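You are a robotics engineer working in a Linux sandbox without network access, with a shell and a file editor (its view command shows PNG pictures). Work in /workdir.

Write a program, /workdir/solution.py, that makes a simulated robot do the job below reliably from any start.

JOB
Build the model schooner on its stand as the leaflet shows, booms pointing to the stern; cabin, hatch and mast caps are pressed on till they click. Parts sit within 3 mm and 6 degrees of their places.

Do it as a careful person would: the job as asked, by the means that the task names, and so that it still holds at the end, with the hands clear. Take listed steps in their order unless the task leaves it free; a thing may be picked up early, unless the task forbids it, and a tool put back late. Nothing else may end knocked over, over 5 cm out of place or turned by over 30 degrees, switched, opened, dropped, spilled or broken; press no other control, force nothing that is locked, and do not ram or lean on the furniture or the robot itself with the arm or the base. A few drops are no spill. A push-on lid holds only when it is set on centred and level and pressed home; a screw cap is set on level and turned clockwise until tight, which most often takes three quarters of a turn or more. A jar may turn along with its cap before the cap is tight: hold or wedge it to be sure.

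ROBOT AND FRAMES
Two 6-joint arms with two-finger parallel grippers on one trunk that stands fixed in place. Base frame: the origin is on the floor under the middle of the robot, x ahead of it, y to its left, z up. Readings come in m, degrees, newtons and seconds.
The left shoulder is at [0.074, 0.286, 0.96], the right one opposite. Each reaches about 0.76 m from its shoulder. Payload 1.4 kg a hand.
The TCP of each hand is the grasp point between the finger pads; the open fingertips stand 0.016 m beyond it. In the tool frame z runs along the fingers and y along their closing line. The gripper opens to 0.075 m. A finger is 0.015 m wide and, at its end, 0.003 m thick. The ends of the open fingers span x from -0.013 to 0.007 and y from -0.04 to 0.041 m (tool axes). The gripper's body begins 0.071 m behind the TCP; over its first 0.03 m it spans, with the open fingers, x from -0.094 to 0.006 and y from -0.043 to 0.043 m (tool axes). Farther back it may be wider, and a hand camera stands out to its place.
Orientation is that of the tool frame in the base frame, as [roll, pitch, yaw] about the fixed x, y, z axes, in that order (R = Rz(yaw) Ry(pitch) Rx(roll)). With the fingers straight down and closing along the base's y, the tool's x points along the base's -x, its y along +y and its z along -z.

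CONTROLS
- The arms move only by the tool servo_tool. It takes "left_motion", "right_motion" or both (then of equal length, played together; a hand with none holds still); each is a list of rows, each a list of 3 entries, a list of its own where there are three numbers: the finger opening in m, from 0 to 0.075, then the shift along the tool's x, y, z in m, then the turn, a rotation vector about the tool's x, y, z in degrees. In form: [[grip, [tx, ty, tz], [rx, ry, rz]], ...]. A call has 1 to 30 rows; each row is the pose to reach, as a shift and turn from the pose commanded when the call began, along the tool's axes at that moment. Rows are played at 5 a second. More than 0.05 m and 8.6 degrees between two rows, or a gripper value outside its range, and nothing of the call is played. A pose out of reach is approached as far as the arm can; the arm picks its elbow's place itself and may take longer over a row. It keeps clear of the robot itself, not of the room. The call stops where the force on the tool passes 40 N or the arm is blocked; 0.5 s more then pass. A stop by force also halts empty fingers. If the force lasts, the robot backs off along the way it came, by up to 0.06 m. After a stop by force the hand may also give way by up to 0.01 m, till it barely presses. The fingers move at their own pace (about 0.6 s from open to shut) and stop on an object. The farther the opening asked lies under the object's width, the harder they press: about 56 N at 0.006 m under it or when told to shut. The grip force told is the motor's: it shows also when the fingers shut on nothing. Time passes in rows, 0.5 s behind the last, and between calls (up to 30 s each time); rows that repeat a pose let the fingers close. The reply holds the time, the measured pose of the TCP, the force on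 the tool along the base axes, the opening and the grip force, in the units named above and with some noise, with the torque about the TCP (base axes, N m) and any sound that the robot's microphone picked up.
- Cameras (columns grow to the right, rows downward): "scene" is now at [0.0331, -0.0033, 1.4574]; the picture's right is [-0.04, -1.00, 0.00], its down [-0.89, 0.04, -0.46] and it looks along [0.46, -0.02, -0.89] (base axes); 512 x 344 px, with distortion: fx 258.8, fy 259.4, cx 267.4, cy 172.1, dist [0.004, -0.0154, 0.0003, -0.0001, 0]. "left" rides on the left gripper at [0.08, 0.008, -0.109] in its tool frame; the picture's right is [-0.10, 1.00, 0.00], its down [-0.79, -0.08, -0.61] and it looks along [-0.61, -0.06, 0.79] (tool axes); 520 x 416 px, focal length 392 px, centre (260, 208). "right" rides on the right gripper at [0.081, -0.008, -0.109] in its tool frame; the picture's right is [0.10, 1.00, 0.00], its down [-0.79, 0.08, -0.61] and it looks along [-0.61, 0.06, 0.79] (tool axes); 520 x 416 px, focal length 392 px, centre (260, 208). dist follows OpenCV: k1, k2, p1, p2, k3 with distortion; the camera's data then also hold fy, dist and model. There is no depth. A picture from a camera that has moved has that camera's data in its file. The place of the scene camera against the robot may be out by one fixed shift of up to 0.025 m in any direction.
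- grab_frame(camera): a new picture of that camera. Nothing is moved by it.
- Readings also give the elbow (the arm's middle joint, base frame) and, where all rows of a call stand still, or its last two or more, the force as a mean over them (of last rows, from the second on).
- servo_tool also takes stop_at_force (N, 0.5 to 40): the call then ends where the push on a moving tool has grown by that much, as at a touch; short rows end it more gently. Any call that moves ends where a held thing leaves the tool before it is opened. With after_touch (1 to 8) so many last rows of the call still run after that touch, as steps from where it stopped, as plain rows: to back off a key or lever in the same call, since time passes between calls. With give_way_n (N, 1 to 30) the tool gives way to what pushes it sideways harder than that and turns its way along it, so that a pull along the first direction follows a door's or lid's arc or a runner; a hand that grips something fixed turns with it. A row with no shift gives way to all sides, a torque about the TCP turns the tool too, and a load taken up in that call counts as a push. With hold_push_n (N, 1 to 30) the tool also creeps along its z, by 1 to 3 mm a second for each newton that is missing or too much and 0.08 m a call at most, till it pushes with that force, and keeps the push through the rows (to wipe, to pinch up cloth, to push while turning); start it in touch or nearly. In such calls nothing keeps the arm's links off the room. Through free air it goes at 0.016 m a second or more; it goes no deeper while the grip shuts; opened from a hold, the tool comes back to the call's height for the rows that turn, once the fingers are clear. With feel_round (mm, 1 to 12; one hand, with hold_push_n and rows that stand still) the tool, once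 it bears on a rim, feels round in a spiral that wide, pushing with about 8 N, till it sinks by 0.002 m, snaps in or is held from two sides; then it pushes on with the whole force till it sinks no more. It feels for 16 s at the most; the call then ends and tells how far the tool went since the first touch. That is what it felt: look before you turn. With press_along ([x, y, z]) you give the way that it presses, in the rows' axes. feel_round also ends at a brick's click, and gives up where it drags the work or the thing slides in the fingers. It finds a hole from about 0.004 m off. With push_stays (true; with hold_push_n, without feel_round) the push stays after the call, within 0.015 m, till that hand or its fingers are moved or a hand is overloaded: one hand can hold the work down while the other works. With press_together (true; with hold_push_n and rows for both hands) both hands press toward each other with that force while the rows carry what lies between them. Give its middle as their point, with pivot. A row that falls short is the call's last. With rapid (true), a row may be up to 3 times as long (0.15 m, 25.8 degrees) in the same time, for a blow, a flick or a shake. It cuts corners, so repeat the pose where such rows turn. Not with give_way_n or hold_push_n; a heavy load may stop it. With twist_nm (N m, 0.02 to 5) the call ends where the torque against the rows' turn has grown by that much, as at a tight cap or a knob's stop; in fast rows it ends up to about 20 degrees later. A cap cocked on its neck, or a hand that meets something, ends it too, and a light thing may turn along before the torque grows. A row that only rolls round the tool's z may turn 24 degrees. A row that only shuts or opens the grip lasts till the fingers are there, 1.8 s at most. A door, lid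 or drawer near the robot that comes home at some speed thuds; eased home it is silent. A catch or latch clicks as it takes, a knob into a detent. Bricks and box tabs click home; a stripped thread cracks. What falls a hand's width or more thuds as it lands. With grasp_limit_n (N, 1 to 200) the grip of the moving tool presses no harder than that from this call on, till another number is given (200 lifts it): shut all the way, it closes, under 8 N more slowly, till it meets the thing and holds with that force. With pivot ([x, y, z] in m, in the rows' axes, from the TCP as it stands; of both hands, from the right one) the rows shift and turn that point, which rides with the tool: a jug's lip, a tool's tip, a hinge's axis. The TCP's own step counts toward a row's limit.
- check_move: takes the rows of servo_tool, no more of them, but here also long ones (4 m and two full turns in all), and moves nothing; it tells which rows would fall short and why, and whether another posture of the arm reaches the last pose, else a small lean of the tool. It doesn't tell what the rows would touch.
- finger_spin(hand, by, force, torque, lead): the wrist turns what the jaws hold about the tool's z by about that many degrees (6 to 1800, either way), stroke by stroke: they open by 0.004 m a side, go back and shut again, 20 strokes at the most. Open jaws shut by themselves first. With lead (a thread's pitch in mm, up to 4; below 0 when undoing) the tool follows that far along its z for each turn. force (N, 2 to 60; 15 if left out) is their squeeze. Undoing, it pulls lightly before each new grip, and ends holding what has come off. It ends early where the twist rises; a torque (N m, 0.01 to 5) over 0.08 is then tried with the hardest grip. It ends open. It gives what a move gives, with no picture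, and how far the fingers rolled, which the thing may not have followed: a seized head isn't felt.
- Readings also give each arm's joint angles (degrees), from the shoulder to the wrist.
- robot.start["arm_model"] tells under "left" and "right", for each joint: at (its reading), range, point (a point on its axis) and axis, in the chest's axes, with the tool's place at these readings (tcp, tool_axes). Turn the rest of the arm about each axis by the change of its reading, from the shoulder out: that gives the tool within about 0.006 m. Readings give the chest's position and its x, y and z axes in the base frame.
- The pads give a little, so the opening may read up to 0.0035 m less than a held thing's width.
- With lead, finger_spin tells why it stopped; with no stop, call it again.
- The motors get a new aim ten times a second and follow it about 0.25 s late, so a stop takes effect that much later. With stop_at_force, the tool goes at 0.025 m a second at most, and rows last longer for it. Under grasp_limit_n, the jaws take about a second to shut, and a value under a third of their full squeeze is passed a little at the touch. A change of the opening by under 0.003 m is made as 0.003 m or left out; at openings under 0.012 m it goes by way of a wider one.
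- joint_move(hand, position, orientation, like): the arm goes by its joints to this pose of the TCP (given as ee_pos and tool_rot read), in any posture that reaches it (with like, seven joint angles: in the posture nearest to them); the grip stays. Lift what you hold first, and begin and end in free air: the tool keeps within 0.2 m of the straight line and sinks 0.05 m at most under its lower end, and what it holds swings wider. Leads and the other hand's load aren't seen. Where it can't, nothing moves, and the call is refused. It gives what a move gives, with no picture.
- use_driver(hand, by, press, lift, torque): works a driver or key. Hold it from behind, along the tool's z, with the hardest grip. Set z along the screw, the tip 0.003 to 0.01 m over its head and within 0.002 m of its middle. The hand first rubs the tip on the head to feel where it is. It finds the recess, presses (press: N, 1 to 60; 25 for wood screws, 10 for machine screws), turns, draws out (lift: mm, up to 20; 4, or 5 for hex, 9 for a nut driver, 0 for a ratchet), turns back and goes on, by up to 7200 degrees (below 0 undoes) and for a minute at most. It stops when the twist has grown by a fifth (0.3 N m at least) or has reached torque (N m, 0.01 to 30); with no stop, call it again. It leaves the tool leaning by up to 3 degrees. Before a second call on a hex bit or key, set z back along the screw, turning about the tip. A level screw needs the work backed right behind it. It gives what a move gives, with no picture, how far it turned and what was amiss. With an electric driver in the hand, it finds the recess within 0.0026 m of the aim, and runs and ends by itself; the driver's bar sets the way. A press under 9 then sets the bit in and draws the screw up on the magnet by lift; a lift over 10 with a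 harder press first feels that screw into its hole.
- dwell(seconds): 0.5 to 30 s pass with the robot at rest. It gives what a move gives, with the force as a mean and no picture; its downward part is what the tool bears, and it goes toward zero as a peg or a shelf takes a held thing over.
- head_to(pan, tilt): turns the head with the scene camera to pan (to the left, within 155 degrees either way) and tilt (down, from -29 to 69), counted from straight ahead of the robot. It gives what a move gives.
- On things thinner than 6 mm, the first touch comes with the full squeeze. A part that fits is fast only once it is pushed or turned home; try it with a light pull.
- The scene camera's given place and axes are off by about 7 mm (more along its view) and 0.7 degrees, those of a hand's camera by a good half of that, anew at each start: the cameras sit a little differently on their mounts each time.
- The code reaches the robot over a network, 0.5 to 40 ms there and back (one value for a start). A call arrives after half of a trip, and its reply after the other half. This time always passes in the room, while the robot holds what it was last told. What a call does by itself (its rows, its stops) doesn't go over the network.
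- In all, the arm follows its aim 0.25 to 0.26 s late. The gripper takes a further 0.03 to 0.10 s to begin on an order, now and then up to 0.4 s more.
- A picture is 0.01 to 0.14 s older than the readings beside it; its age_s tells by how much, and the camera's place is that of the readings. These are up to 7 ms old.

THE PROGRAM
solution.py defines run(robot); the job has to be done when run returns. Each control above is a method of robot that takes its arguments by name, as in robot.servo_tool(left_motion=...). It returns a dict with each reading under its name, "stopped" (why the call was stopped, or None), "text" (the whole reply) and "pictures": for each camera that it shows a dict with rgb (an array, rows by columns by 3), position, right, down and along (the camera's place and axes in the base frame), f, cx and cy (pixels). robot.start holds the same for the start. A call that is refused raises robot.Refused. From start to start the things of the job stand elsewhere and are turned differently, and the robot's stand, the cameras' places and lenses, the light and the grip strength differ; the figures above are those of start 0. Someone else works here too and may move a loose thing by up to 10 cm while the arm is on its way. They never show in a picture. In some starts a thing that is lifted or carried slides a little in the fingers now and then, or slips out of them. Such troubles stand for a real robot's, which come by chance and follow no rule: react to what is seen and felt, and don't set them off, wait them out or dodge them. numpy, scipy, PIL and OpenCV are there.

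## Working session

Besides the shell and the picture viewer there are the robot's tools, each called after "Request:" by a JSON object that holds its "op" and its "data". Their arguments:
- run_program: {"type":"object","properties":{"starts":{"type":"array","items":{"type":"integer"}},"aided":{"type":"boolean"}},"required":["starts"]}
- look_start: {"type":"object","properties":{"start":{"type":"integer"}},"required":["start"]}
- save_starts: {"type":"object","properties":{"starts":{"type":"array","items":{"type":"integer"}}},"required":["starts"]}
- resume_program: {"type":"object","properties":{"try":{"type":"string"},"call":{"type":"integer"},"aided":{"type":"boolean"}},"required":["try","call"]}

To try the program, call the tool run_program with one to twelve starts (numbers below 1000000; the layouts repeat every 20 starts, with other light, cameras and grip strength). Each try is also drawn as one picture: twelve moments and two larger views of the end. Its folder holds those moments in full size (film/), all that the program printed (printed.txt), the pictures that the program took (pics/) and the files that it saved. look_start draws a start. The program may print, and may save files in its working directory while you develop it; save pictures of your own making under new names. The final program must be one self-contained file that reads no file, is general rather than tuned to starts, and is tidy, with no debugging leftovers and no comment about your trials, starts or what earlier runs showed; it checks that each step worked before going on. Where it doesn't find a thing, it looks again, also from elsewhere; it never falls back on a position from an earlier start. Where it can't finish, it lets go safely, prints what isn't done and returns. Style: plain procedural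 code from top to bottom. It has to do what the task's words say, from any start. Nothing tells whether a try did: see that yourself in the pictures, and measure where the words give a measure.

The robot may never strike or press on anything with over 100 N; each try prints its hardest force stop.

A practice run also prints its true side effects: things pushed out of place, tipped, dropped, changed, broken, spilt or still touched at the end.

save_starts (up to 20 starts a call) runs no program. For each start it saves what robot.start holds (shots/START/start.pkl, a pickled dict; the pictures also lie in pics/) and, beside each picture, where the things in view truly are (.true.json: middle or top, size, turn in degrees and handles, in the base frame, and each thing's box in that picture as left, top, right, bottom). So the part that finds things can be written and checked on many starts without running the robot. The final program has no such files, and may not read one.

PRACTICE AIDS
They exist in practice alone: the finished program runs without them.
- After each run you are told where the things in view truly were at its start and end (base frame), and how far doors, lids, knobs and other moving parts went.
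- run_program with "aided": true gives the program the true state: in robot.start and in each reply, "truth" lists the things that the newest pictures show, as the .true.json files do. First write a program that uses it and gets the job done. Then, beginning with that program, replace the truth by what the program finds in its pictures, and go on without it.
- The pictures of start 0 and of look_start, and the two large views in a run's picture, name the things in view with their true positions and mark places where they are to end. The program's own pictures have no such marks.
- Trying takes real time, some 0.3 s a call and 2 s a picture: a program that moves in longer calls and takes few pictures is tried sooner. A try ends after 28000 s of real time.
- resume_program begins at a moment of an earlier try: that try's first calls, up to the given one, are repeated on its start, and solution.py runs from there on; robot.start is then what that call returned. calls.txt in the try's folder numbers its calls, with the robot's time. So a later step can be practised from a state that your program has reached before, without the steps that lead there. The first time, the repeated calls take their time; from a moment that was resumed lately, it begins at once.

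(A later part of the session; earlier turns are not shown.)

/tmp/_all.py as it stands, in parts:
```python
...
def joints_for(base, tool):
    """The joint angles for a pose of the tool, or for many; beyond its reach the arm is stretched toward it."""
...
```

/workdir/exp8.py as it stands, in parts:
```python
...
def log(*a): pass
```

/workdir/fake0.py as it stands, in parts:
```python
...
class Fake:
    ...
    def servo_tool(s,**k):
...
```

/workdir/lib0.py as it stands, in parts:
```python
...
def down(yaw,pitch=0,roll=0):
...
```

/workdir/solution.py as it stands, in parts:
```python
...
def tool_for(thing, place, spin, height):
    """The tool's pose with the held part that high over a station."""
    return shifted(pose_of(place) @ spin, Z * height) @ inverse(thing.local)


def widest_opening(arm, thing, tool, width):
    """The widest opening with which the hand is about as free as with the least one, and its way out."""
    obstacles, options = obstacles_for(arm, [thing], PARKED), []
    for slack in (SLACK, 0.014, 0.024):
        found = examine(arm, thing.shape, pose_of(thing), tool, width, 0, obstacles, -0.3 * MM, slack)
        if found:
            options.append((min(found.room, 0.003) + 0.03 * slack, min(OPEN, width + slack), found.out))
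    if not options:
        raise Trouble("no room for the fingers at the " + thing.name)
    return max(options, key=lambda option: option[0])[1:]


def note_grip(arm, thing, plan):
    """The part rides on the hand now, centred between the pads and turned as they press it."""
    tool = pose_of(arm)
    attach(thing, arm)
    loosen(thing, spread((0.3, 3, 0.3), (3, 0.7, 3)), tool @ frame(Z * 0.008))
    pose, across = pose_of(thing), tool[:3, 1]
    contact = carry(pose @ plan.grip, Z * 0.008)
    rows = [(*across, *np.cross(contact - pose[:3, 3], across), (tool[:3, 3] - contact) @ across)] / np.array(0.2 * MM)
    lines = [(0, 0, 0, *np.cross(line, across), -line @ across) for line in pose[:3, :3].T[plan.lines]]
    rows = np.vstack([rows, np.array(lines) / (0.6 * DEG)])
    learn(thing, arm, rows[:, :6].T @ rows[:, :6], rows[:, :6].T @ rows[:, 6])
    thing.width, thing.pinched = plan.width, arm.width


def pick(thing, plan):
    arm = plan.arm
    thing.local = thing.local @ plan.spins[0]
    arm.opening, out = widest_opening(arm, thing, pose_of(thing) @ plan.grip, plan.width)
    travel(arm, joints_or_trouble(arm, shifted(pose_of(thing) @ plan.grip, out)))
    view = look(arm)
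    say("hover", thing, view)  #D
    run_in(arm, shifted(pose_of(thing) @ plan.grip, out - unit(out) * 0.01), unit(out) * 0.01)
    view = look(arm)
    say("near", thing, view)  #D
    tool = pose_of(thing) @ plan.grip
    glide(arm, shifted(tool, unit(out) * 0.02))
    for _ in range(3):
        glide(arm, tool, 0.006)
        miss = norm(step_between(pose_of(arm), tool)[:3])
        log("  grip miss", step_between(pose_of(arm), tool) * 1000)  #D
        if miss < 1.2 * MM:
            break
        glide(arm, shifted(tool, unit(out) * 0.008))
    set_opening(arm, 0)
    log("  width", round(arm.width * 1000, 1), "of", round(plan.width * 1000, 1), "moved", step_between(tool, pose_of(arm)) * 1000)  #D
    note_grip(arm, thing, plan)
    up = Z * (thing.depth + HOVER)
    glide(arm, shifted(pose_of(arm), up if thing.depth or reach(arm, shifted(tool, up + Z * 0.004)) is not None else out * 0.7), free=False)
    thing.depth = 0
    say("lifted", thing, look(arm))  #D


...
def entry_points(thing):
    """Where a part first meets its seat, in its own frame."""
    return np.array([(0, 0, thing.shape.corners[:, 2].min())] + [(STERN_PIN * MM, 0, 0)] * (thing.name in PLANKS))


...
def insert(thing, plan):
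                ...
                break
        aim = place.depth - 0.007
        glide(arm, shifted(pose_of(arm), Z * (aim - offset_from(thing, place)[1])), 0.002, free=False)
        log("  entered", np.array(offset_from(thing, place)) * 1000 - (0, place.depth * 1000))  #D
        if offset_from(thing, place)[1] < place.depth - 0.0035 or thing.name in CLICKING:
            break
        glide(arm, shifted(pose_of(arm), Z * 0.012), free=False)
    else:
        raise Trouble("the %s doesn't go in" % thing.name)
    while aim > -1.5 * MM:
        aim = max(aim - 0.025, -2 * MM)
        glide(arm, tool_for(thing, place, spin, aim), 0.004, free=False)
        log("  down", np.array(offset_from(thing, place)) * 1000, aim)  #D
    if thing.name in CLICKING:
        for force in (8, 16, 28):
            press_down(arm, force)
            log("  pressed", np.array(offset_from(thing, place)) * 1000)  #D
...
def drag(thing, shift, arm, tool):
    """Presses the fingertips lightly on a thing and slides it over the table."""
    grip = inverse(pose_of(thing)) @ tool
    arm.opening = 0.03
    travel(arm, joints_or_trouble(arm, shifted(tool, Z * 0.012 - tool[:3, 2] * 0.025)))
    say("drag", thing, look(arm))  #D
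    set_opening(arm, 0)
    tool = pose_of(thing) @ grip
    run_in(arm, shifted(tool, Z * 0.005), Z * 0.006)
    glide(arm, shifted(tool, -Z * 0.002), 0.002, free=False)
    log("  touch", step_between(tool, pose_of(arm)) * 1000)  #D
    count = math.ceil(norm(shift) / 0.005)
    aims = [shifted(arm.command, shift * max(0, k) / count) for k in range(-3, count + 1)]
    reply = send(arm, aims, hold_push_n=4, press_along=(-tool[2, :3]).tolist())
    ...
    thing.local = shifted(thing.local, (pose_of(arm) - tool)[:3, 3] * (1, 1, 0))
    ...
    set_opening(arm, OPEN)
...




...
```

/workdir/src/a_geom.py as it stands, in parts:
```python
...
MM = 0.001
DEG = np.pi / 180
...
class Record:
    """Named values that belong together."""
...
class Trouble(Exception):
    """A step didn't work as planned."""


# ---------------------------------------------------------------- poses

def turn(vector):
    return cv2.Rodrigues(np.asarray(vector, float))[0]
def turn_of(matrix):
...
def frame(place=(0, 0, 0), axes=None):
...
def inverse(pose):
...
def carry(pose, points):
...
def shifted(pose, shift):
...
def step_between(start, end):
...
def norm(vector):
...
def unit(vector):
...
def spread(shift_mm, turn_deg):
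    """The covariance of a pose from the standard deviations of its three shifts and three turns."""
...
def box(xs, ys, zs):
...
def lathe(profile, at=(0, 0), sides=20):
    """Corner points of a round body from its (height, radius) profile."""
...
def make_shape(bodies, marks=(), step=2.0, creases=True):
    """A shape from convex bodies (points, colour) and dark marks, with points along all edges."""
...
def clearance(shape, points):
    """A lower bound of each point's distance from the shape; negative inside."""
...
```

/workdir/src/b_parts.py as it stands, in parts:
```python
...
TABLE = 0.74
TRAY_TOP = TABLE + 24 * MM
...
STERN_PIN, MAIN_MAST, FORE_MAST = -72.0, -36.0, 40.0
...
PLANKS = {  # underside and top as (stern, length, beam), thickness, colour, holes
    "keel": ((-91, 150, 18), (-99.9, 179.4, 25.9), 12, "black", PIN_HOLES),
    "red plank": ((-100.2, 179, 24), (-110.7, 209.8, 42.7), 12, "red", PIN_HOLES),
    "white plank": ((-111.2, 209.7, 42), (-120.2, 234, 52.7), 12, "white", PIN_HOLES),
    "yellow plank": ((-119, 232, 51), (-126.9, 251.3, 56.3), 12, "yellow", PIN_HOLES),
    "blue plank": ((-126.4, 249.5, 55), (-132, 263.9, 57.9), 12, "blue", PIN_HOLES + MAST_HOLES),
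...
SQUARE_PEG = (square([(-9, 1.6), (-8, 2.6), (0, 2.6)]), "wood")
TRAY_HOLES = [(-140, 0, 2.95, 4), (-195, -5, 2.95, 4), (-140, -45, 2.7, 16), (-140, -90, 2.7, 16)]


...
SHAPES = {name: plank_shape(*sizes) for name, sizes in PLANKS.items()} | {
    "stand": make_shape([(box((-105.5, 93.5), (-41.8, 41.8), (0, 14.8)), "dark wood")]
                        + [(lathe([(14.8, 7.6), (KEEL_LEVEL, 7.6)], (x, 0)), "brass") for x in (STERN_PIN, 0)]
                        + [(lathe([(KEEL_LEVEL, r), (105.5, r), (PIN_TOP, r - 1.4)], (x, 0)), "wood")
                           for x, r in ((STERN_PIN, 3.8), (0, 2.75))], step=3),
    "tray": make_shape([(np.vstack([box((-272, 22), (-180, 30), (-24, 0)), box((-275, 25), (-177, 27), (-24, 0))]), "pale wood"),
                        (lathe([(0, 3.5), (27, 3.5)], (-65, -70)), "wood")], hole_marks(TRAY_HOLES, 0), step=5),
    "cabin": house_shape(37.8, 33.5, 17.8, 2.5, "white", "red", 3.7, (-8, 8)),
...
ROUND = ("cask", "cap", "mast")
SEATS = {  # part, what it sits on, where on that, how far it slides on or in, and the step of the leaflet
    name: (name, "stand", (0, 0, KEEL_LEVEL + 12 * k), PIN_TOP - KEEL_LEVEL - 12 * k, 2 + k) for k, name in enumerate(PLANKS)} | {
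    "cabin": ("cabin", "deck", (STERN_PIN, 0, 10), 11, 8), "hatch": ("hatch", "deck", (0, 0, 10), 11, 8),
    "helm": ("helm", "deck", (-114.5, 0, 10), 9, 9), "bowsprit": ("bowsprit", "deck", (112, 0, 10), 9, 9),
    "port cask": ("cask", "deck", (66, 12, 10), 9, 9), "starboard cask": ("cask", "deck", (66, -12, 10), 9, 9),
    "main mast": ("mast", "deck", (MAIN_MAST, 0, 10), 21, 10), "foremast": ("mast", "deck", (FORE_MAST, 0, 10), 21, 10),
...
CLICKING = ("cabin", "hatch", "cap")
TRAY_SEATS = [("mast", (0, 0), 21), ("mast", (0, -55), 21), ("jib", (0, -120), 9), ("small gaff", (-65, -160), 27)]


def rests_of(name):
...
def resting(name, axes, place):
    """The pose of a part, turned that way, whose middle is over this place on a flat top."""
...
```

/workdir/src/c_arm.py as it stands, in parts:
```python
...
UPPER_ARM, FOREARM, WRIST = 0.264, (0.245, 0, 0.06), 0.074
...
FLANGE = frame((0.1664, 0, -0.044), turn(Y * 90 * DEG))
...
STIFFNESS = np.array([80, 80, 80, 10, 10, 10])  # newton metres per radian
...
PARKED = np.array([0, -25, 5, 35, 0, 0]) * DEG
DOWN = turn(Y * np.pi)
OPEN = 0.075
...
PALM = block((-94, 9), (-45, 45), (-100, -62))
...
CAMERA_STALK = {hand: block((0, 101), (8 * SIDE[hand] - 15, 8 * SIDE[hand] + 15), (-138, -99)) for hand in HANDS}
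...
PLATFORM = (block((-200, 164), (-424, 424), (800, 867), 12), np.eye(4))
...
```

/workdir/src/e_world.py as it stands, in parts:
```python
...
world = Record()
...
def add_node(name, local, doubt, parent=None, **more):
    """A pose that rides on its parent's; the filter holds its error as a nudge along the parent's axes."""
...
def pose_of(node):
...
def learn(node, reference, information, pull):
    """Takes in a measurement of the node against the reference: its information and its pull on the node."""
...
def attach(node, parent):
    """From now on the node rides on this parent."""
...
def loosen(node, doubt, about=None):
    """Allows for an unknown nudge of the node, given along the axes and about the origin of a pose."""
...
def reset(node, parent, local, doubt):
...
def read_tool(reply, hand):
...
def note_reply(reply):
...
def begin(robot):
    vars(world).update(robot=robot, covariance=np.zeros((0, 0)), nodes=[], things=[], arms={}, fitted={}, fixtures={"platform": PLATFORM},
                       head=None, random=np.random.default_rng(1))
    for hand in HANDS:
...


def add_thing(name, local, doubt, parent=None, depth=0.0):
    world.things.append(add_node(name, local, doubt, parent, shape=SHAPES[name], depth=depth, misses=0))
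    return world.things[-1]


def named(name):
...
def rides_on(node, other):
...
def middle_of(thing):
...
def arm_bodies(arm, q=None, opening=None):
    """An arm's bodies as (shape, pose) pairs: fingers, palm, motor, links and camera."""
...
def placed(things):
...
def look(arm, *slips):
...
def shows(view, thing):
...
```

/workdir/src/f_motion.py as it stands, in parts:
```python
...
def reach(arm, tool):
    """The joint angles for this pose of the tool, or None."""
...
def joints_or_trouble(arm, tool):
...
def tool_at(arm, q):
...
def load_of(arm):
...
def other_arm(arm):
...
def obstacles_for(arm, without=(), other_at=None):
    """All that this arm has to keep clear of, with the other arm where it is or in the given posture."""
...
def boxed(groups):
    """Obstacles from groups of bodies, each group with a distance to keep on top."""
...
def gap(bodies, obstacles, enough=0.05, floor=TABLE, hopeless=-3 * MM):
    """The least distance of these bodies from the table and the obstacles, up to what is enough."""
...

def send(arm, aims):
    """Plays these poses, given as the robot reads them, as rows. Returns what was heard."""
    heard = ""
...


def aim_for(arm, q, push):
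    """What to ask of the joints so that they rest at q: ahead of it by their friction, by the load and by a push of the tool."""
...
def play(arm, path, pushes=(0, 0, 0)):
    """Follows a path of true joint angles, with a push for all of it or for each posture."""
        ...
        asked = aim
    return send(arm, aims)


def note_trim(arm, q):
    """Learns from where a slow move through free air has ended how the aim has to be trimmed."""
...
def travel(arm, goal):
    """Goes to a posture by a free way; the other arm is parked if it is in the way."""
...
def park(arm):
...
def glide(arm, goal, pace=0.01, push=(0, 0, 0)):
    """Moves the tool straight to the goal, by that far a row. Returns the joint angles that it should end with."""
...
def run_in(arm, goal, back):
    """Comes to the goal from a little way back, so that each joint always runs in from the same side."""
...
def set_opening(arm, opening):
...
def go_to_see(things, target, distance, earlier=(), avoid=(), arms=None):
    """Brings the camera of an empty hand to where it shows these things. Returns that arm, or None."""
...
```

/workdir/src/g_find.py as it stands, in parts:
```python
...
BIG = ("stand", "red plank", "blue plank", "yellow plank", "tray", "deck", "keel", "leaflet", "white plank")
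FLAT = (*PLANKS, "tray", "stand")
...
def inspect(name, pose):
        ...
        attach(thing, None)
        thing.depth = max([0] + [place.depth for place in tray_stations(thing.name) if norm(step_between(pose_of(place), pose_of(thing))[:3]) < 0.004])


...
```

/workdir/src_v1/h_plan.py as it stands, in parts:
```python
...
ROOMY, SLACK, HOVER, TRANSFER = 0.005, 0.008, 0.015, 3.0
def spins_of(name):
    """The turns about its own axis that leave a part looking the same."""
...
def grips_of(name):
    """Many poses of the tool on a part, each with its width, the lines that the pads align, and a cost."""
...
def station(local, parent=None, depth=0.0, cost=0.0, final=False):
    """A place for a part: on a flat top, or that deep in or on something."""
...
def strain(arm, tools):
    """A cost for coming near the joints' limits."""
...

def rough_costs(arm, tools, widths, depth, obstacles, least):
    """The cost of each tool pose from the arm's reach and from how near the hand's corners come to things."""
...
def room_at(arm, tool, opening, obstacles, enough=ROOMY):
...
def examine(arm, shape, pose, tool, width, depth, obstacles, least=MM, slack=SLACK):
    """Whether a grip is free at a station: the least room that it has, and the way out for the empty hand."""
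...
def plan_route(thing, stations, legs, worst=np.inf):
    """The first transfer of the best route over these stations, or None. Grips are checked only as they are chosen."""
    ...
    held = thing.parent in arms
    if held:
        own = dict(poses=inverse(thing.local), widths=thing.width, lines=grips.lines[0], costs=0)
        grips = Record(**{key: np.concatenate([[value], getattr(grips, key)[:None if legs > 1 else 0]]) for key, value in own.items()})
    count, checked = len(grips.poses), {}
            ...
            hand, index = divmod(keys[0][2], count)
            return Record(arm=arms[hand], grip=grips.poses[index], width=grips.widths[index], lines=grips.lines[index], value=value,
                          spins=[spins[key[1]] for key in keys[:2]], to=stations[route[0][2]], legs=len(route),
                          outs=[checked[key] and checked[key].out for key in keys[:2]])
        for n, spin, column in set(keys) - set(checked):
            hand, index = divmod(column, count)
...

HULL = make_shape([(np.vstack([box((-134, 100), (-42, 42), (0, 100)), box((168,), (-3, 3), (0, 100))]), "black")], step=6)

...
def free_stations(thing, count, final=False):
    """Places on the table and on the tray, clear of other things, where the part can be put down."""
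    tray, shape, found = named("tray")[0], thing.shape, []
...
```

```bash
cd /workdir; python - <<'EOF'
import re
def sub(path, old, new, count=1):
    s=open(path).read()
    assert old in s, (path, old)
    open(path,'w').write(s.replace(old,new,count))
b='src/b_parts.py'
sub(b,"TRAY_HOLES = [(-140, 0, 2.95, 4), (-195, -5, 2.95, 4), (-140, -45, 2.7, 16), (-140, -90, 2.7, 16)]\n",
"""TRAY_HOLES = [(0, 0, 3.9, 16), (0, -55, 3.9, 16), (0, -120, 2.95, 4), (-140, 0, 2.95, 4), (-195, -5, 2.95, 4),
              (-140, -45, 2.7, 16), (-140, -90, 2.7, 16)]
TRAY_PINS = [(-65, -160), (-65, -70)]
""")
sub(b,"""box((-275, 25), (-177, 27), (-24, 0))]), "pale wood"),
                        (lathe([(0, 3.5), (27, 3.5)], (-65, -70)), "wood")], hole_marks""","""box((-275, 25), (-177, 27), (-24, 0))]), "pale wood")]
                       + [(lathe([(0, 3.5), (27, 3.5)], pin), "wood") for pin in TRAY_PINS], hole_marks""")
sub(b,"""TRAY_SEATS = [("mast", (0, 0), 21), ("mast", (0, -55), 21), ("jib", (0, -120), 9), ("small gaff", (-65, -160), 27)]\n""",
"""BORES = {"mast": 3.9, "cask": 2.7, "helm": 2.95, "bowsprit": 2.95, "jib": 2.95}\n""")
e='src/e_world.py'
sub(e,"""def add_thing(name, local, doubt, parent=None, depth=0.0):
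    world.things.append(add_node(name, local, doubt, parent, shape=SHAPES[name], depth=depth, misses=0))
    return world.things[-1]
""",'''def add_thing(name, local, doubt, parent=None, socket=None):
    """A thing of the kit; its socket is the hole or pin that it is in or on, and misses counts the views that lacked it."""
    world.things.append(add_node(name, local, doubt, parent, shape=SHAPES[name], socket=socket, misses=0, confirmed=False))
    return world.things[-1]


def forget(thing):
    world.lost.append(Record(name=thing.name, shape=thing.shape, local=pose_of(thing), parent=None))
    world.things = [other for other in world.things if not rides_on(other, thing)]
    world.fitted = {seat: part for seat, part in world.fitted.items() if part in world.things}
''')
sub(e,"""things=[], arms={}, fitted={}, fixtures={"platform": PLATFORM},
                       head=None, random""","""things=[], lost=[], arms={}, fitted={},
                       fixtures={"platform": PLATFORM}, head=None, clicks=0, random""")
f='src/f_motion.py'
s=open(f).read()
a=s.index('def send(arm'); z=s.index('def aim_for')
s=s[:a]+'''def note_loss(thing):
    """A held thing has left the fingers: it has slid home if it was on a pin or in a hole, else it has to be found again."""
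    if thing.socket:
        attach(thing, thing.socket.parent)
        thing.local, thing.misses = frame(thing.socket.local[:3, 3], thing.local[:3, :3]), 2
        loosen(thing, spread(1, (1, 1, 5)))
    else:
        forget(thing)


def send(arm, aims):
    """Plays these poses, given as the robot reads them, as rows."""
    for first in range(0, len(aims), 30):
        rows = [inverse(arm.command) @ aim for aim in aims[first:first + 30]]
        rows = [[arm.opening, row[:3, 3].tolist(), (turn_of(row[:3, :3]) / DEG).tolist()] for row in rows]
        reply = note_reply(world.robot.servo_tool(**{arm.name + "_motion": rows}))
        arm.command = aims[first:first + 30][-1]
        world.clicks += "click" in str(reply.get("heard"))
        if reply.get("heard"): log("  heard", reply["heard"])  #D
        if "out of reach" in reply["text"]:
            log("  short row", arm.q / DEG)  #D
            arm.synced = False
        if reply["stopped"]:
            arm.command, arm.synced = read_tool(reply, arm.name), False
            for load in filter(None, map(load_of, world.arms.values())) if "left the tool" in reply["stopped"] else ():
                note_loss(load)
            raise Trouble("the %s arm was stopped: %s" % (arm.name, reply["stopped"]))


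'''+s[z:]
s=s.replace("    return send(arm, aims)\n","    send(arm, aims)\n")
open(f,'w').write(s)
EOF
cat > /tmp/h_tail.py <<'EOF'
HULL = make_shape([(np.vstack([box((-134, 100), (-42, 42), (0, 100)), box((168,), (-3, 3), (0, 100))]), "black")], step=6)


def is_loose(thing):
    return thing.name not in ("tray", "leaflet", "stand") and thing not in world.fitted.values()


def apart(one, two, enough):
    """The distance between two (shape, pose) pairs, up to what is enough."""
    return gap([one], boxed([([two], 0)]), enough, floor=0)


def in_the_yard(name, pose, site):
    """Whether a thing lying there is in the way of the ship, or too near it to be picked up."""
    margin = 0.014 if name in PLANKS else 0.04
    return apart((SHAPES[name], pose), (SHAPES["stand"] if name in ("keel", "red plank") else HULL, site), margin) < margin


def free_stations(thing, count, final=False):
    """Places on the table and on the tray, clear of other things, where the part can be put down."""
    tray, shape, found = named("tray")[0], thing.shape, []
    others = [other for other in world.things if other is not thing and other is not tray]
    obstacles, tray_pose = boxed([(placed(others), 0), (world.fixtures.values(), 0.03)]), pose_of(tray)
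    pits = carry(tray_pose, np.array([(*hole[:2], 0) for hole in TRAY_HOLES + TRAY_PINS]) * MM)
    rests = [rest for rest in rests_of(thing.name) if thing.name != "cask" or rest[2, 2] < 0.9]
    for _ in range(40 * count):
        x, y, yaw = world.random.uniform((0.2, -0.55, 0), (0.56, 0.5, 2 * np.pi))
        pose = resting(thing.name, turn(Z * yaw) @ rests[len(found) % len(rests)], np.array([x, y, TABLE]))
        points = carry(pose, shape.cloud)
        if (points[:, :2] @ world.table[:, :2].T + world.table[:, 2]).max() > 0 or in_the_yard(thing.name, pose, world.site):
            continue
        if clearance(tray.shape, carry(inverse(tray_pose), points * (1, 1, 0) + Z * (TABLE + 0.012))).max() < -0.008:
            pose = shifted(pose, Z * (TRAY_TOP - TABLE))
            room = np.linalg.norm(points[:, None, :2] - pits[:, :2], axis=2).min() + 0.008
        else:
            room = apart((shape, pose), (tray.shape, tray_pose), 0.05)
        room = min(room, gap([(shape, pose)], obstacles, 0.05, floor=0))
        if room > (0.016 if thing.name in PLANKS else 0.025):
            found.append(station(pose, cost=max(0, 1 - room / 0.05) * 2, final=final))
            if len(found) == count:
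                break
    return found


def turns_of(name):
    """The turns, in degrees, with which a part can sit in or on a socket."""
    return (0, 90, 180, 270) if name in ("helm", "bowsprit", "jib") else (0, -50, 50) if "gaff" in name else (0,)


def tray_stations(name):
    """The holes or pins of the tray that take this part, with each way that it can be turned there."""
    places = TRAY_PINS if "gaff" in name else [hole[:2] for hole in TRAY_HOLES if hole[2] == BORES.get(name)]
    depth = 27 * MM if "gaff" in name else -SHAPES[name].corners[:, 2].min()
    return [station(frame((x * MM, y * MM, 0), turn(Z * (angle - 90) * DEG)), tray, depth, 1.5)
            for tray in named("tray") for angle in turns_of(name) for x, y in places]


def seat_stations(seat):
    """The seat, and for a part that can sit there turned wrongly, those ways as stations on its way."""
    name, base, place, depth, _ = SEATS[seat]
    base = world.fitted.get(base) or named("stand")[0]
    return [station(frame(np.array(place) * MM, turn(Z * angle * DEG)), base, depth * MM, 1.5 * (angle != 0), angle == 0)
            for angle in turns_of(name)]


def has_room(thing, place):
    around = boxed([(placed(other for other in world.things if other not in (thing, place.parent) and other.name not in FLAT), 0)])
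    return all(gap([(thing.shape, shifted(pose_of(place), Z * height))], around, 0.004) >= 0.004 for height in (0.005, place.depth + HOVER))


def route_to(thing, stations):
    """The first transfer toward a final one of these stations: straight there if that is easy, else by way of others."""
    start = [station(pose_of(thing), depth=thing.socket.depth if thing.socket else 0)]
    direct = plan_route(thing, start + [each for each in stations if each.final], 1)
    if direct and direct.value < 2.2 * TRANSFER:
        return direct
    stations = [each for each in stations + tray_stations(thing.name) if each.final or has_room(thing, each)]
    for count in (24, 80):
        roundabout = plan_route(thing, start + stations + free_stations(thing, count), 3, direct.value - 1 if direct else np.inf)
        if roundabout or direct:
            return roundabout or direct
    return None


def plan_drag(thing, shift):
    """An arm and a pose of its shut fingers on top of the thing from which they can drag it that far, or None."""
    pose, options = pose_of(thing), []
    tops = carry(pose, thing.shape.skin[thing.shape.skin[:, 3:6] @ pose[2, :3] > 0.7, :3])
    top = tops[(np.linalg.norm((tops - middle_of(thing))[:, :2], axis=1) - 3 * tops[:, 2]).argmin()]
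    for arm in world.arms.values():
        for yaw, tilt, roll in world.random.uniform(-1, 1, (500, 3)) * (np.pi, 60 * DEG, 25 * DEG):
            tool = fingertips_on(top, turn(Z * yaw) @ turn(Y * tilt) @ turn(X * roll) @ DOWN)
            cost = max(strain(arm, shifted(tool, step)) for step in (Z * 0.01, shift - Z * 0.003))
            options.append((cost + tilt ** 2 + 2 * roll ** 2, len(options), arm, tool))
    return first_clear(thing, options, (shift / 2, shift))


def plan_press(thing):
    """An arm and a pose of its shut fingers from which they can press straight down on the thing, or None."""
    top, options = carry(pose_of(thing), Z * thing.shape.corners[:, 2].max()), []
    for arm in world.arms.values():
        for yaw, tilt, roll in world.random.uniform(-1, 1, (500, 3)) * (np.pi, 40 * DEG, 10 * DEG):
            tool = fingertips_on(top, turn(Z * yaw) @ turn(Y * tilt) @ turn(X * roll) @ DOWN)
            options.append((strain(arm, tool) + 30 * yielding(arm, tool) + tilt ** 2 + 6 * roll ** 2, len(options), arm, tool))
    return first_clear(thing, options, (Z * 0,))


def fingertips_on(point, axes):
    """The pose of the tool, turned that way, in which the lowest spot of its shut fingertips is at the point."""
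    tips = np.array([(7, 0, 16), (-5, 0, 16)]) * MM @ axes.T
    return frame(point - np.average(tips, 0, np.exp(-(tips[:, 2] - tips[:, 2].min()) / MM)), axes)


def first_clear(thing, options, steps):
    """The cheapest of these arms and tool poses on a thing whose hand has room at each step from there and on its way in."""
    for cost, _, arm, tool in sorted(options)[:150]:
        obstacles = obstacles_for(arm, [thing], PARKED)
        low = carry(tool, np.vstack([PALM.corners, CAMERA_STALK[arm.name].corners]))[:, 2].min()
        if np.isfinite(cost) and low > TABLE + 0.008 and all(
                room_at(arm, shifted(tool, step), 0, obstacles) >= 0.004 for step in (*steps, Z * 0.01, way_off(tool))):
            return arm, tool
    return None


def way_off(tool):
    return Z * 0.012 - tool[:3, 2] * 0.025
EOF
python - <<'EOF'
s=open('/workdir/src/h_plan.py').read()
s=s[:s.index('HULL = make_shape')]+open('/tmp/h_tail.py').read()+'\n\n'
old=s[s.index("            return Record(arm=arms[hand], grip"):s.index("        for n, spin, column in set(keys)")]
new='''            to = Record(**vars(stations[route[0][2]]))
            to.local = to.local @ spins[keys[1][1]]
            return Record(arm=arms[hand], grip=grips.poses[index], width=grips.widths[index], lines=grips.lines[index], value=value,
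                          spin=spins[keys[0][1]], to=to, out=checked[keys[1]].out, way=[stations[end] for _, _, end in route])
'''
s=s.replace(old,new)
s=s.replace('''def rough_costs(''','''def yielding(arm, tools):
    """How far the wrist's joints, all together, give way to each newton that the fingertips press down with."""
    q = joints_for(arm.parent.local, tools)
    tips, pitch = tools[..., :3, 3] + tools[..., :3, 2] * 0.012, q[..., 1:4].sum(-1)
    root = (tools @ inverse(FLANGE))[..., :3, 3]
    ahead = np.stack([np.cos(q[..., 0]), np.sin(q[..., 0]), 0 * pitch], -1)
    out, aside = ((tips - root) * ahead).sum(-1), np.cross(ahead, tips - root)[..., 2]
    return np.hypot(out + WRIST * np.cos(pitch), aside) / STIFFNESS[3]


def rough_costs(''')
s=s.replace('''    if held:
        costs[0] = np.inf
''','''    for cost, spun, each in zip(costs, poses, stations):
        if each.depth and thing.name in CLICKING:
            cost += [np.hstack([100 * yielding(arm, pose @ grips.poses) for arm in arms]) for pose in spun]
    if held:
        costs[0] = np.inf
''')
open('/workdir/src/h_plan.py','w').write(s)
EOF
cat > src/i_work.py <<'EOF'
# ---------------------------------------------------------------- picking up and putting down

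def shove_of(thing):
    """The slip of a thing that has been pushed over the table."""
    return thing, spread((6, 6, 0.1), (0.1, 0.1, 3 if thing.name in BIG else 10)), frame(middle_of(thing))


def slide_of(thing):
    """The slip of a held thing between the pads."""
    return thing, spread((4, 0.4, 4), (1, 6, 1)), pose_of(thing.parent) @ frame(Z * 0.008)


def widest_opening(arm, thing, tool, width):
    """The widest opening with which the hand is about as free as with the least one, and its way out; or None."""
    obstacles, options = obstacles_for(arm, [thing], PARKED), []
    for slack in (SLACK, 0.014, 0.024):
        found = examine(arm, thing.shape, pose_of(thing), tool, width, 0, obstacles, -0.5 * MM, slack)
        if found:
            options.append((min(found.room, 0.003) + 0.03 * slack, slack, (min(OPEN, width + slack), found.out)))
    return max(options)[2] if options else None


def shun(thing, grip):
    """Makes grips like this one less welcome from now on."""
    grips = grips_of(thing.name)
    grips.costs += 1.0 * (abs((grips.poses - grip)[:, :3] * (1, 1, 1, 25)).max((1, 2)) < 0.3)


def hover_over(thing, plan):
    """Brings the open fingers before a thing and makes sure that it is there. Returns their way out."""
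    arm, seen = plan.arm, thing.confirmed
    for stage in range(3):
        tool = pose_of(thing) @ plan.grip
        room = widest_opening(arm, thing, tool, plan.width)
        if not room:
            raise Trouble("no room for the fingers at the " + thing.name)
        arm.opening, out = room
        if stage == 2:
            break
        if stage == 0 or norm(step_between(pose_of(arm), shifted(tool, out))[:3]) > 0.012:
            travel(arm, joints_or_trouble(arm, shifted(tool, out)))
        if stage == 1:
            run_in(arm, shifted(tool, out - unit(out) * 0.01), unit(out) * 0.01)
        view = look(arm, shove_of(thing))
        say("hover", thing, view)  #D
        seen |= shows(view, thing)
    thing.confirmed, thing.misses = False, 2 * (not seen)
    if not seen:
        raise Trouble("the %s isn't where it was" % thing.name)
    return out


def note_grip(arm, thing, plan):
    """The part rides on the hand now, centred between the pads and turned as they press it."""
    tool = pose_of(arm)
    attach(thing, arm)
    loosen(thing, spread((0.4, 3, 0.4), (3, 1.5, 3)), tool @ frame(Z * 0.008))
    pose, across = pose_of(thing), tool[:3, 1]
    contact = carry(pose @ plan.grip, Z * 0.008)
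    rows = [(*across, *np.cross(contact - pose[:3, 3], across), (tool[:3, 3] - contact) @ across)] / np.array(0.2 * MM)
    lines = [(0, 0, 0, *np.cross(line, across), -line @ across) for line in pose[:3, :3].T[plan.lines]]
    rows = np.vstack([rows, np.array(lines) / ((2 if thing.name in PLANKS else 0.8) * DEG)])
    learn(thing, arm, rows[:, :6].T @ rows[:, :6], rows[:, :6].T @ rows[:, 6])
    thing.width, thing.pinched, thing.out = plan.width, arm.width, plan.out


def grasp(thing, plan):
    """Shuts the fingers on a thing and checks that they hold it. Returns the way that they came in."""
    arm = plan.arm
    park(other_arm(arm))
    thing.local = thing.local @ plan.spin
    out = hover_over(thing, plan)
    tool = pose_of(thing) @ plan.grip
    for attempt in range(3):
        glide(arm, shifted(tool, unit(out) * 0.009), 0.006)
        q = glide(arm, tool, 0.003)
        log("  grip miss", step_between(pose_of(arm), tool)[:3] * 1000)  #D
        if norm(step_between(pose_of(arm), tool)[:3]) < 1.3 * MM:
            break
        note_trim(arm, q)
    opening = arm.opening
    set_opening(arm, 0)
    log("  width", round(arm.width * 1000, 1), "of", round(plan.width * 1000, 1), "moved", step_between(tool, pose_of(arm))[:3] * 1000)  #D
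    if not -4.5 * MM < arm.width - plan.width < 1.5 * MM:
        set_opening(arm, opening)
        glide(arm, shifted(tool, out))
        shun(thing, plan.grip)
        thing.misses = 2
        raise Trouble("the fingers missed the " + thing.name)
    note_grip(arm, thing, plan)
    return out


def lift(thing, out):
    """Takes a held thing straight up, out of its socket or off its ground."""
    arm, socket = thing.parent, thing.socket
    rise = Z * (HOVER + (socket.depth - max(0, height_over(thing, socket)) if socket else 0))
    goal = shifted(pose_of(arm), rise if socket or reach(arm, shifted(pose_of(arm), rise)) is not None else 0.7 * out)
    for force in (0, 2, 5, 10):
        glide(arm, goal, 0.004, Z * force)
        if pose_of(arm)[2, 3] > goal[2, 3] - 0.007:
            thing.socket = None
            return
    let_go(thing, socket)
    raise Trouble("the %s doesn't come free" % thing.name)


def check_hold(thing):
    arm = thing.parent
    if arm.width < thing.pinched - max(2 * MM, 0.25 * thing.pinched) or thing.misses >= 4:
        note_loss(thing)
        raise Trouble("the %s has slipped out of the fingers" % thing.name)


def let_go(thing, socket):
    """Takes the strain off the arm, opens the fingers and draws them away."""
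    arm = thing.parent
    arm.trim = np.zeros(6)
    play(arm, [arm.q] * 2)
    tool, thing.socket = pose_of(arm), socket
    attach(thing, socket and socket.parent)
    opening, out = widest_opening(arm, thing, tool, thing.width) or (min(OPEN, thing.width + SLACK), thing.out)
    set_opening(arm, opening)
    loosen(thing, spread(1.0, 2))
    glide(arm, shifted(tool, out), 0.006)
    arm.opening = min(OPEN, opening + 0.012)


def tool_for(thing, place, height):
    """The tool's pose with the held part that high over a station."""
    pose = pose_of(place)
    return shifted(pose, (pose[:3, 2] if place.depth else Z) * height) @ inverse(thing.local)


def bring_over(thing, place, height):
    """Carries a held part to that height over a station and sees how it sits in the fingers."""
    arm = thing.parent
    park(other_arm(arm))
    travel(arm, joints_or_trouble(arm, tool_for(thing, place, height)))
    view = look(arm, *map(shove_of, named("stand")), slide_of(thing))
    say("over", thing, view, place.parent or thing)  #D
    check_hold(thing)
    if room_at(arm, tool_for(thing, place, 0), thing.width, obstacles_for(arm)) < -1.5 * MM:
        raise Trouble("the %s doesn't go there as it is held" % thing.name)


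def put_down(thing, place):
    arm = thing.parent
    bring_over(thing, place, HOVER)
    run_in(arm, tool_for(thing, place, 0.007), Z * 0.008)
    for below in (1.5, 4):
        glide(arm, tool_for(thing, place, -below * MM), 0.002)
        if step_between(pose_of(place), pose_of(thing))[2] < 0.5 * MM:
            break
    log("  put", step_between(pose_of(place), pose_of(thing)) * (1000, 1000, 1000, 57, 57, 57))  #D
    let_go(thing, None)
    reset(thing, None, shifted(pose_of(place), step_between(pose_of(place), pose_of(thing))[:3] * (1, 1, 0)), spread((2, 2, 0.3), (0.5, 0.5, 3)))
    view = look(arm, shove_of(thing))
    say("put down", thing, view)  #D
    thing.misses = 0 if shows(view, thing) else 2


# ---------------------------------------------------------------- fitting

def entry_points(thing):
    """Where a part first meets its seat, in its own frame."""
    return np.array([(0, 0, thing.shape.corners[:, 2].min())] + [(STERN_PIN * MM, 0, 0)] * (thing.name in PLANKS))


def offsets_from(thing, place):
    return carry(inverse(pose_of(place)) @ pose_of(thing), entry_points(thing)) - entry_points(thing)


def height_over(thing, place):
    return offsets_from(thing, place)[:, 2].max()


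def beside(thing, place):
    """How far a part's entry is from its station's line."""
    return np.linalg.norm(offsets_from(thing, place)[:, :2], axis=1).max()


def slide(thing, place, height, pace, force=0.0):
    """Moves a held part along its station's line to that height, pushing down with that force."""
    arm, start = thing.parent, height_over(thing, place)
    heights = np.linspace(start, height, math.ceil(abs(height - start) / pace) + 1)[1:]
    play(arm, [joints_for(arm.parent.local, tool_for(thing, place, each)) for each in (*heights, height)], -Z * force)


def post_watcher(thing, place, out):
    """Brings the other hand's camera to where it shows a held part and its seat from the side. Returns all arms that see them."""
    arm = thing.parent
    tools = tool_for(thing, place, 0), shifted(tool_for(thing, place, 0), out)
    avoid = [body for tool in tools for body in arm_bodies(arm, joints_for(arm.parent.local, tool))]
    target = carry(pose_of(thing), entry_points(thing).mean(0))
    watcher = go_to_see([thing, place.parent], target, 0.22, [pose_of(arm.camera)[:3, 3]], avoid, [other_arm(arm)])
    return [watcher, arm] if watcher else [arm]


def watch(thing, place, eyes):
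    """Sees where a held part and its seat are; either may have moved."""
    views = [look(eye, *map(shove_of, named("stand")), slide_of(thing)) for eye in eyes]
    for view in views: say(view.camera.parent.name, thing, view, place.parent)  #D
    log("  seen", offsets_from(thing, place).ravel() * 1000 - [0, 0, place.depth * 1000] * len(entry_points(thing)))  #D
    check_hold(thing)
    if named("stand")[0].misses >= 3:
        raise Trouble("the stand isn't where it was")


def line_up(thing, place, eyes):
    """Holds a part just over its station, as well in line as the arm can."""
    arm = thing.parent
    for _ in range(3):
        for _ in range(2):
            run_in(arm, tool_for(thing, place, place.depth + 0.006), Z * 0.009)
            log("  run in", round(beside(thing, place) * 1000, 1), round((height_over(thing, place) - place.depth) * 1000, 1))  #D
            if beside(thing, place) < 0.6 * MM:
                break
        before = tool_for(thing, place, place.depth)
        if eyes:
            watch(thing, place, eyes)
        if norm(step_between(before, tool_for(thing, place, place.depth))[:3]) < 0.8 * MM and beside(thing, place) < 1.0 * MM:
            break


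def enter(thing, place, eyes):
    """Pecks at the hole or pin with a held part, first where it is seen and then round that place, till it goes in."""
    for attempt in range(14):
        radius, angle = 0.55 * MM * max(0, attempt - 1) ** 0.5, 2.4 * attempt
        trial = Record(**vars(place))
        trial.local = place.local @ frame(turn(Z * angle) @ X * radius, turn(Z * radius * world.random.normal() * 6 * (thing.name in PLANKS)))
        line_up(thing, trial, eyes if attempt % 3 == 0 else [])
        for force in (0, 2.5):
            slide(thing, trial, place.depth - 0.009, 0.0015, force)
            log("  peck", attempt, force, offsets_from(thing, place).ravel() * 1000 - [0, 0, place.depth * 1000] * len(entry_points(thing)))  #D
            if height_over(thing, place) < place.depth - 0.005:
                break
        watch(thing, place, eyes)
        if height_over(thing, place) < place.depth - 0.0045 and beside(thing, place) < 2.5 * MM:
            thing.socket = place
            return
        glide(thing.parent, shifted(pose_of(thing.parent), Z * (place.depth + 0.008 - offsets_from(thing, place)[:, 2].min())), 0.004)
    raise Trouble("the %s doesn't go in" % thing.name)


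def push_home(thing, place):
    """Slides a held part that has entered down to its seat, with more force where it sticks."""
    stuck = 0
    while stuck < 3:
        height = height_over(thing, place)
        slide(thing, place, max(height - 0.025, -2 * MM), 0.004 if height > 0.03 else 0.002, 1.0 + 3 * stuck)
        log("  down", stuck, offsets_from(thing, place).ravel() * 1000)  #D
        if height_over(thing, place) < (0.3 + stuck) * MM:
            break
        stuck = stuck + 1 if height_over(thing, place) > height - 0.004 else 0


def press(arm, clicks):
    """Presses the fingertips down where they are, harder and harder, till one more click has been heard than that."""
    q, arm.trim, last = arm.q, np.zeros(6), 0
    for force in (7, 11, 15, 19, 23, 27, 31):
        if world.clicks == clicks:
            play(arm, [q] * 4, -np.outer(np.linspace(last, force, 4), Z))
            log("  press", force, step_between(tool_at(arm, q), pose_of(arm))[:3] * 1000, world.robot.log[-1]["reply"][arm.name + "_force"])  #D
            last = force
    play(arm, [q] * 4, -np.outer(np.linspace(last, 0, 4), Z))


def seat_and_let_go(thing, place):
    """Pushes a held part home; one that has to click is pressed till it does."""
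    arm, clicks = thing.parent, world.clicks
    try:
        push_home(thing, place)
        if thing.name in CLICKING and height_over(thing, place) < 0.006:
            press(arm, clicks)
    finally:
        thing.clicked = world.clicks > clicks
        if load_of(arm):
            let_go(thing, place)


def error_of(thing, place):
    """How far a part is from its station, in distance and in turn."""
    error = min((step_between(pose_of(place) @ spin, pose_of(thing)) for spin in spins_of(thing.name)), key=lambda step: norm(step[3:]))
    return norm(error[:3]), norm(error[3:5] if thing.name in ROUND else error[3:])


def is_in_line(thing, place):
    """Whether a part is in or on its station already, so that pushing and turning it will do."""
    return (thing.socket is not None and beside(thing, place) < 3 * MM and height_over(thing, place) < place.depth - 0.003
            and error_of(thing, place)[1] < (70 if "gaff" in thing.name else 25) * DEG)


def transfer(thing, stations):
    """Moves a part to a final one of these stations, if need be by way of others. Returns the arms that saw it arrive."""
    for _ in range(5):
        held = thing.parent in world.arms.values()
        plan = route_to(thing, stations)
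        if not plan:
            raise NoRoute("there is no way to move the " + thing.name)
        log(thing.name, plan.arm.name, "legs", len(plan.way), "value", round(plan.value, 1), "width", round(plan.width * 1000, 1), "tilt", round(np.degrees(np.arccos(-(pose_of(thing) @ plan.spin @ plan.grip)[2, 2]))), "to", pose_of(plan.to)[:3, 3] * 1000)  #D
        stations, final = stations + [each for each in plan.way if not each.final], plan.to.final
        if not held:
            lift(thing, grasp(thing, plan))
            view = look(plan.arm, slide_of(thing))
            say("lifted", thing, view)  #D
            check_hold(thing)
            plan = plan_route(thing, [station(pose_of(thing)), Record(**vars(plan.to) | dict(final=True))], 1)
            if not plan:
                continue
        thing.out, eyes = plan.out, [plan.arm]
        if plan.to.depth:
            bring_over(thing, plan.to, plan.to.depth + HOVER)
            eyes = post_watcher(thing, plan.to, plan.out)
            watch(thing, plan.to, eyes[:-1])
            enter(thing, plan.to, eyes)
            seat_and_let_go(thing, plan.to)
        else:
            put_down(thing, plan.to)
        if final:
            return eyes
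        if thing.misses >= 2:
            break
    raise Trouble("the %s hasn't got to its place" % thing.name)


def adjust(thing, place):
    """Takes hold of a part that is in line with its seat and pushes and turns it home."""
    plan = plan_route(thing, [station(pose_of(thing)), station(place.local, place.parent, final=True)], 1)
    if not plan:
        raise Trouble("the %s can't be gripped where it sits" % thing.name)
    log("adjust", thing.name, plan.arm.name, np.array(error_of(thing, place)) * (1000, 57))  #D
    grasp(thing, plan)
    place = Record(**vars(place) | dict(local=place.local @ min(spins_of(thing.name), key=lambda spin: norm(
        step_between(pose_of(place) @ spin, pose_of(thing))[3:]))))
    glide(plan.arm, tool_for(thing, place, max(0, height_over(thing, place)) + MM), 0.003)
    seat_and_let_go(thing, place)
    return [plan.arm]


def touch(thing, plan, action):
    """Sets the shut fingertips on a thing, lets them act there and takes them away."""
    if not plan:
        raise Trouble("the fingertips can't get at the " + thing.name)
    arm, grip = plan[0], inverse(pose_of(thing)) @ plan[1]
    park(other_arm(arm))
    arm.opening = 0.03
    travel(arm, joints_or_trouble(arm, shifted(plan[1], way_off(plan[1]))))
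    view = look(arm, shove_of(named("stand")[0] if thing.socket else thing))
    say("touch", thing, view)  #D
    set_opening(arm, 0)
    for _ in range(2):
        run_in(arm, shifted(pose_of(thing) @ grip, Z * 0.005), Z * 0.006)
    glide(arm, shifted(pose_of(thing) @ grip, -Z * 0.003), 0.002)
    log("  touched", step_between(pose_of(thing) @ grip, pose_of(arm))[:3] * 1000)  #D
    try:
        action(arm)
    finally:
        glide(arm, shifted(pose_of(arm), way_off(pose_of(arm))), 0.006)
        arm.opening = 0.03
    return [arm]


def press_on(thing):
    clicks = world.clicks
    eyes = touch(thing, plan_press(thing), lambda arm: press(arm, clicks))
    thing.clicked = world.clicks > clicks
    return eyes


def drag(thing, shift):
    """Presses the fingertips lightly on a thing and slides it over the table."""
    def pull(arm):
        start = pose_of(arm)
        glide(arm, start, push=-Z * 3)
        glide(arm, shifted(start, shift), 0.004, unit(shift) * 1.5 - Z * 3)
        log("  dragged", step_between(start, pose_of(arm))[:3] * 1000, shift * 1000)  #D
        thing.local = shifted(thing.local, step_between(start, pose_of(arm))[:3] * (1, 1, 0))
        loosen(*shove_of(thing))

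    thing.misses = 2
    touch(thing, plan_drag(thing, shift), pull)
    thing.misses = 2


EOF
cat >> src/a_geom.py <<'EOF'
EOF
python - <<'EOF'
def sub(path, old, new, count=1):
    s=open(path).read()
    assert old in s, (path, old)
    open(path,'w').write(s.replace(old,new,count))
sub('/workdir/src/a_geom.py','''    """A step didn't work as planned."""
''','''    """A step didn't work as planned."""


class NoRoute(Trouble):
    """No grip gets a part from where it is to where it should go."""
''')
sub('/workdir/src/e_world.py','''socket=socket, misses=0, confirmed=False))''','''socket=socket, misses=0,
                                 confirmed=False, clicked=False))''')
sub('/workdir/src/g_find.py','''        thing.depth = max([0] + [place.depth for place in tray_stations(thing.name) if norm(step_between(pose_of(place), pose_of(thing))[:3]) < 0.004])
''','''        thing.socket = next((place for place in tray_stations(thing.name) if norm(step_between(pose_of(place), pose_of(thing))[:3]) < 0.004), None)
        thing.confirmed = True
''')
EOF
tail -5 src/g_find.py | cat -A | tail -4; for f in src/*.py; do tail -c 30 $f | od -c | tail -3 | head -2; done | head -30
```

```text
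            if is_missing(name) and not is_taken(name, fit.pose):$
                inspect(name, fit.pose)$
$
$
0000000   )   )   .   a   n   y   (   1   )  \n                   r   e
0000020   t   u   r   n       h   i   d   d   e   n  \n  \n  \n
0000000   r   s       @       a   x   e   s   [   2   ]   )   .   m   i
0000020   n   (   )   )   ,       a   x   e   s   )  \n  \n  \n
0000000   n       (   1   ,       -   1   )   ]       +       [   (   P
0000020   A   L   M   ,       t   o   o   l   )   ]  \n  \n  \n
0000000   l   e   n   (   p   i   x   e   l   s   )   )  \n            
0000020       r   e   t   u   r   n       f   i   t  \n  \n  \n
0000000               r   e   t   u   r   n       f   i   t   .   s   u
0000020   p   p   o   r   t       >       0   .   4  \n  \n  \n
0000000       r   e   t   u   r   n       a   r   m  \n                
0000020   r   e   t   u   r   n       N   o   n   e  \n  \n  \n
0000000                   i   n   s   p   e   c   t   (   n   a   m   e
0000020   ,       f   i   t   .   p   o   s   e   )  \n  \n  \n
0000000   0   .   0   1   2       -       t   o   o   l   [   :   3   ,
0000020       2   ]       *       0   .   0   2   5  \n  \n  \n
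0000000       p   u   l   l   )  \n                   t   h   i   n   g
0000020   .   m   i   s   s   e   s       =       2  \n  \n  \n
```

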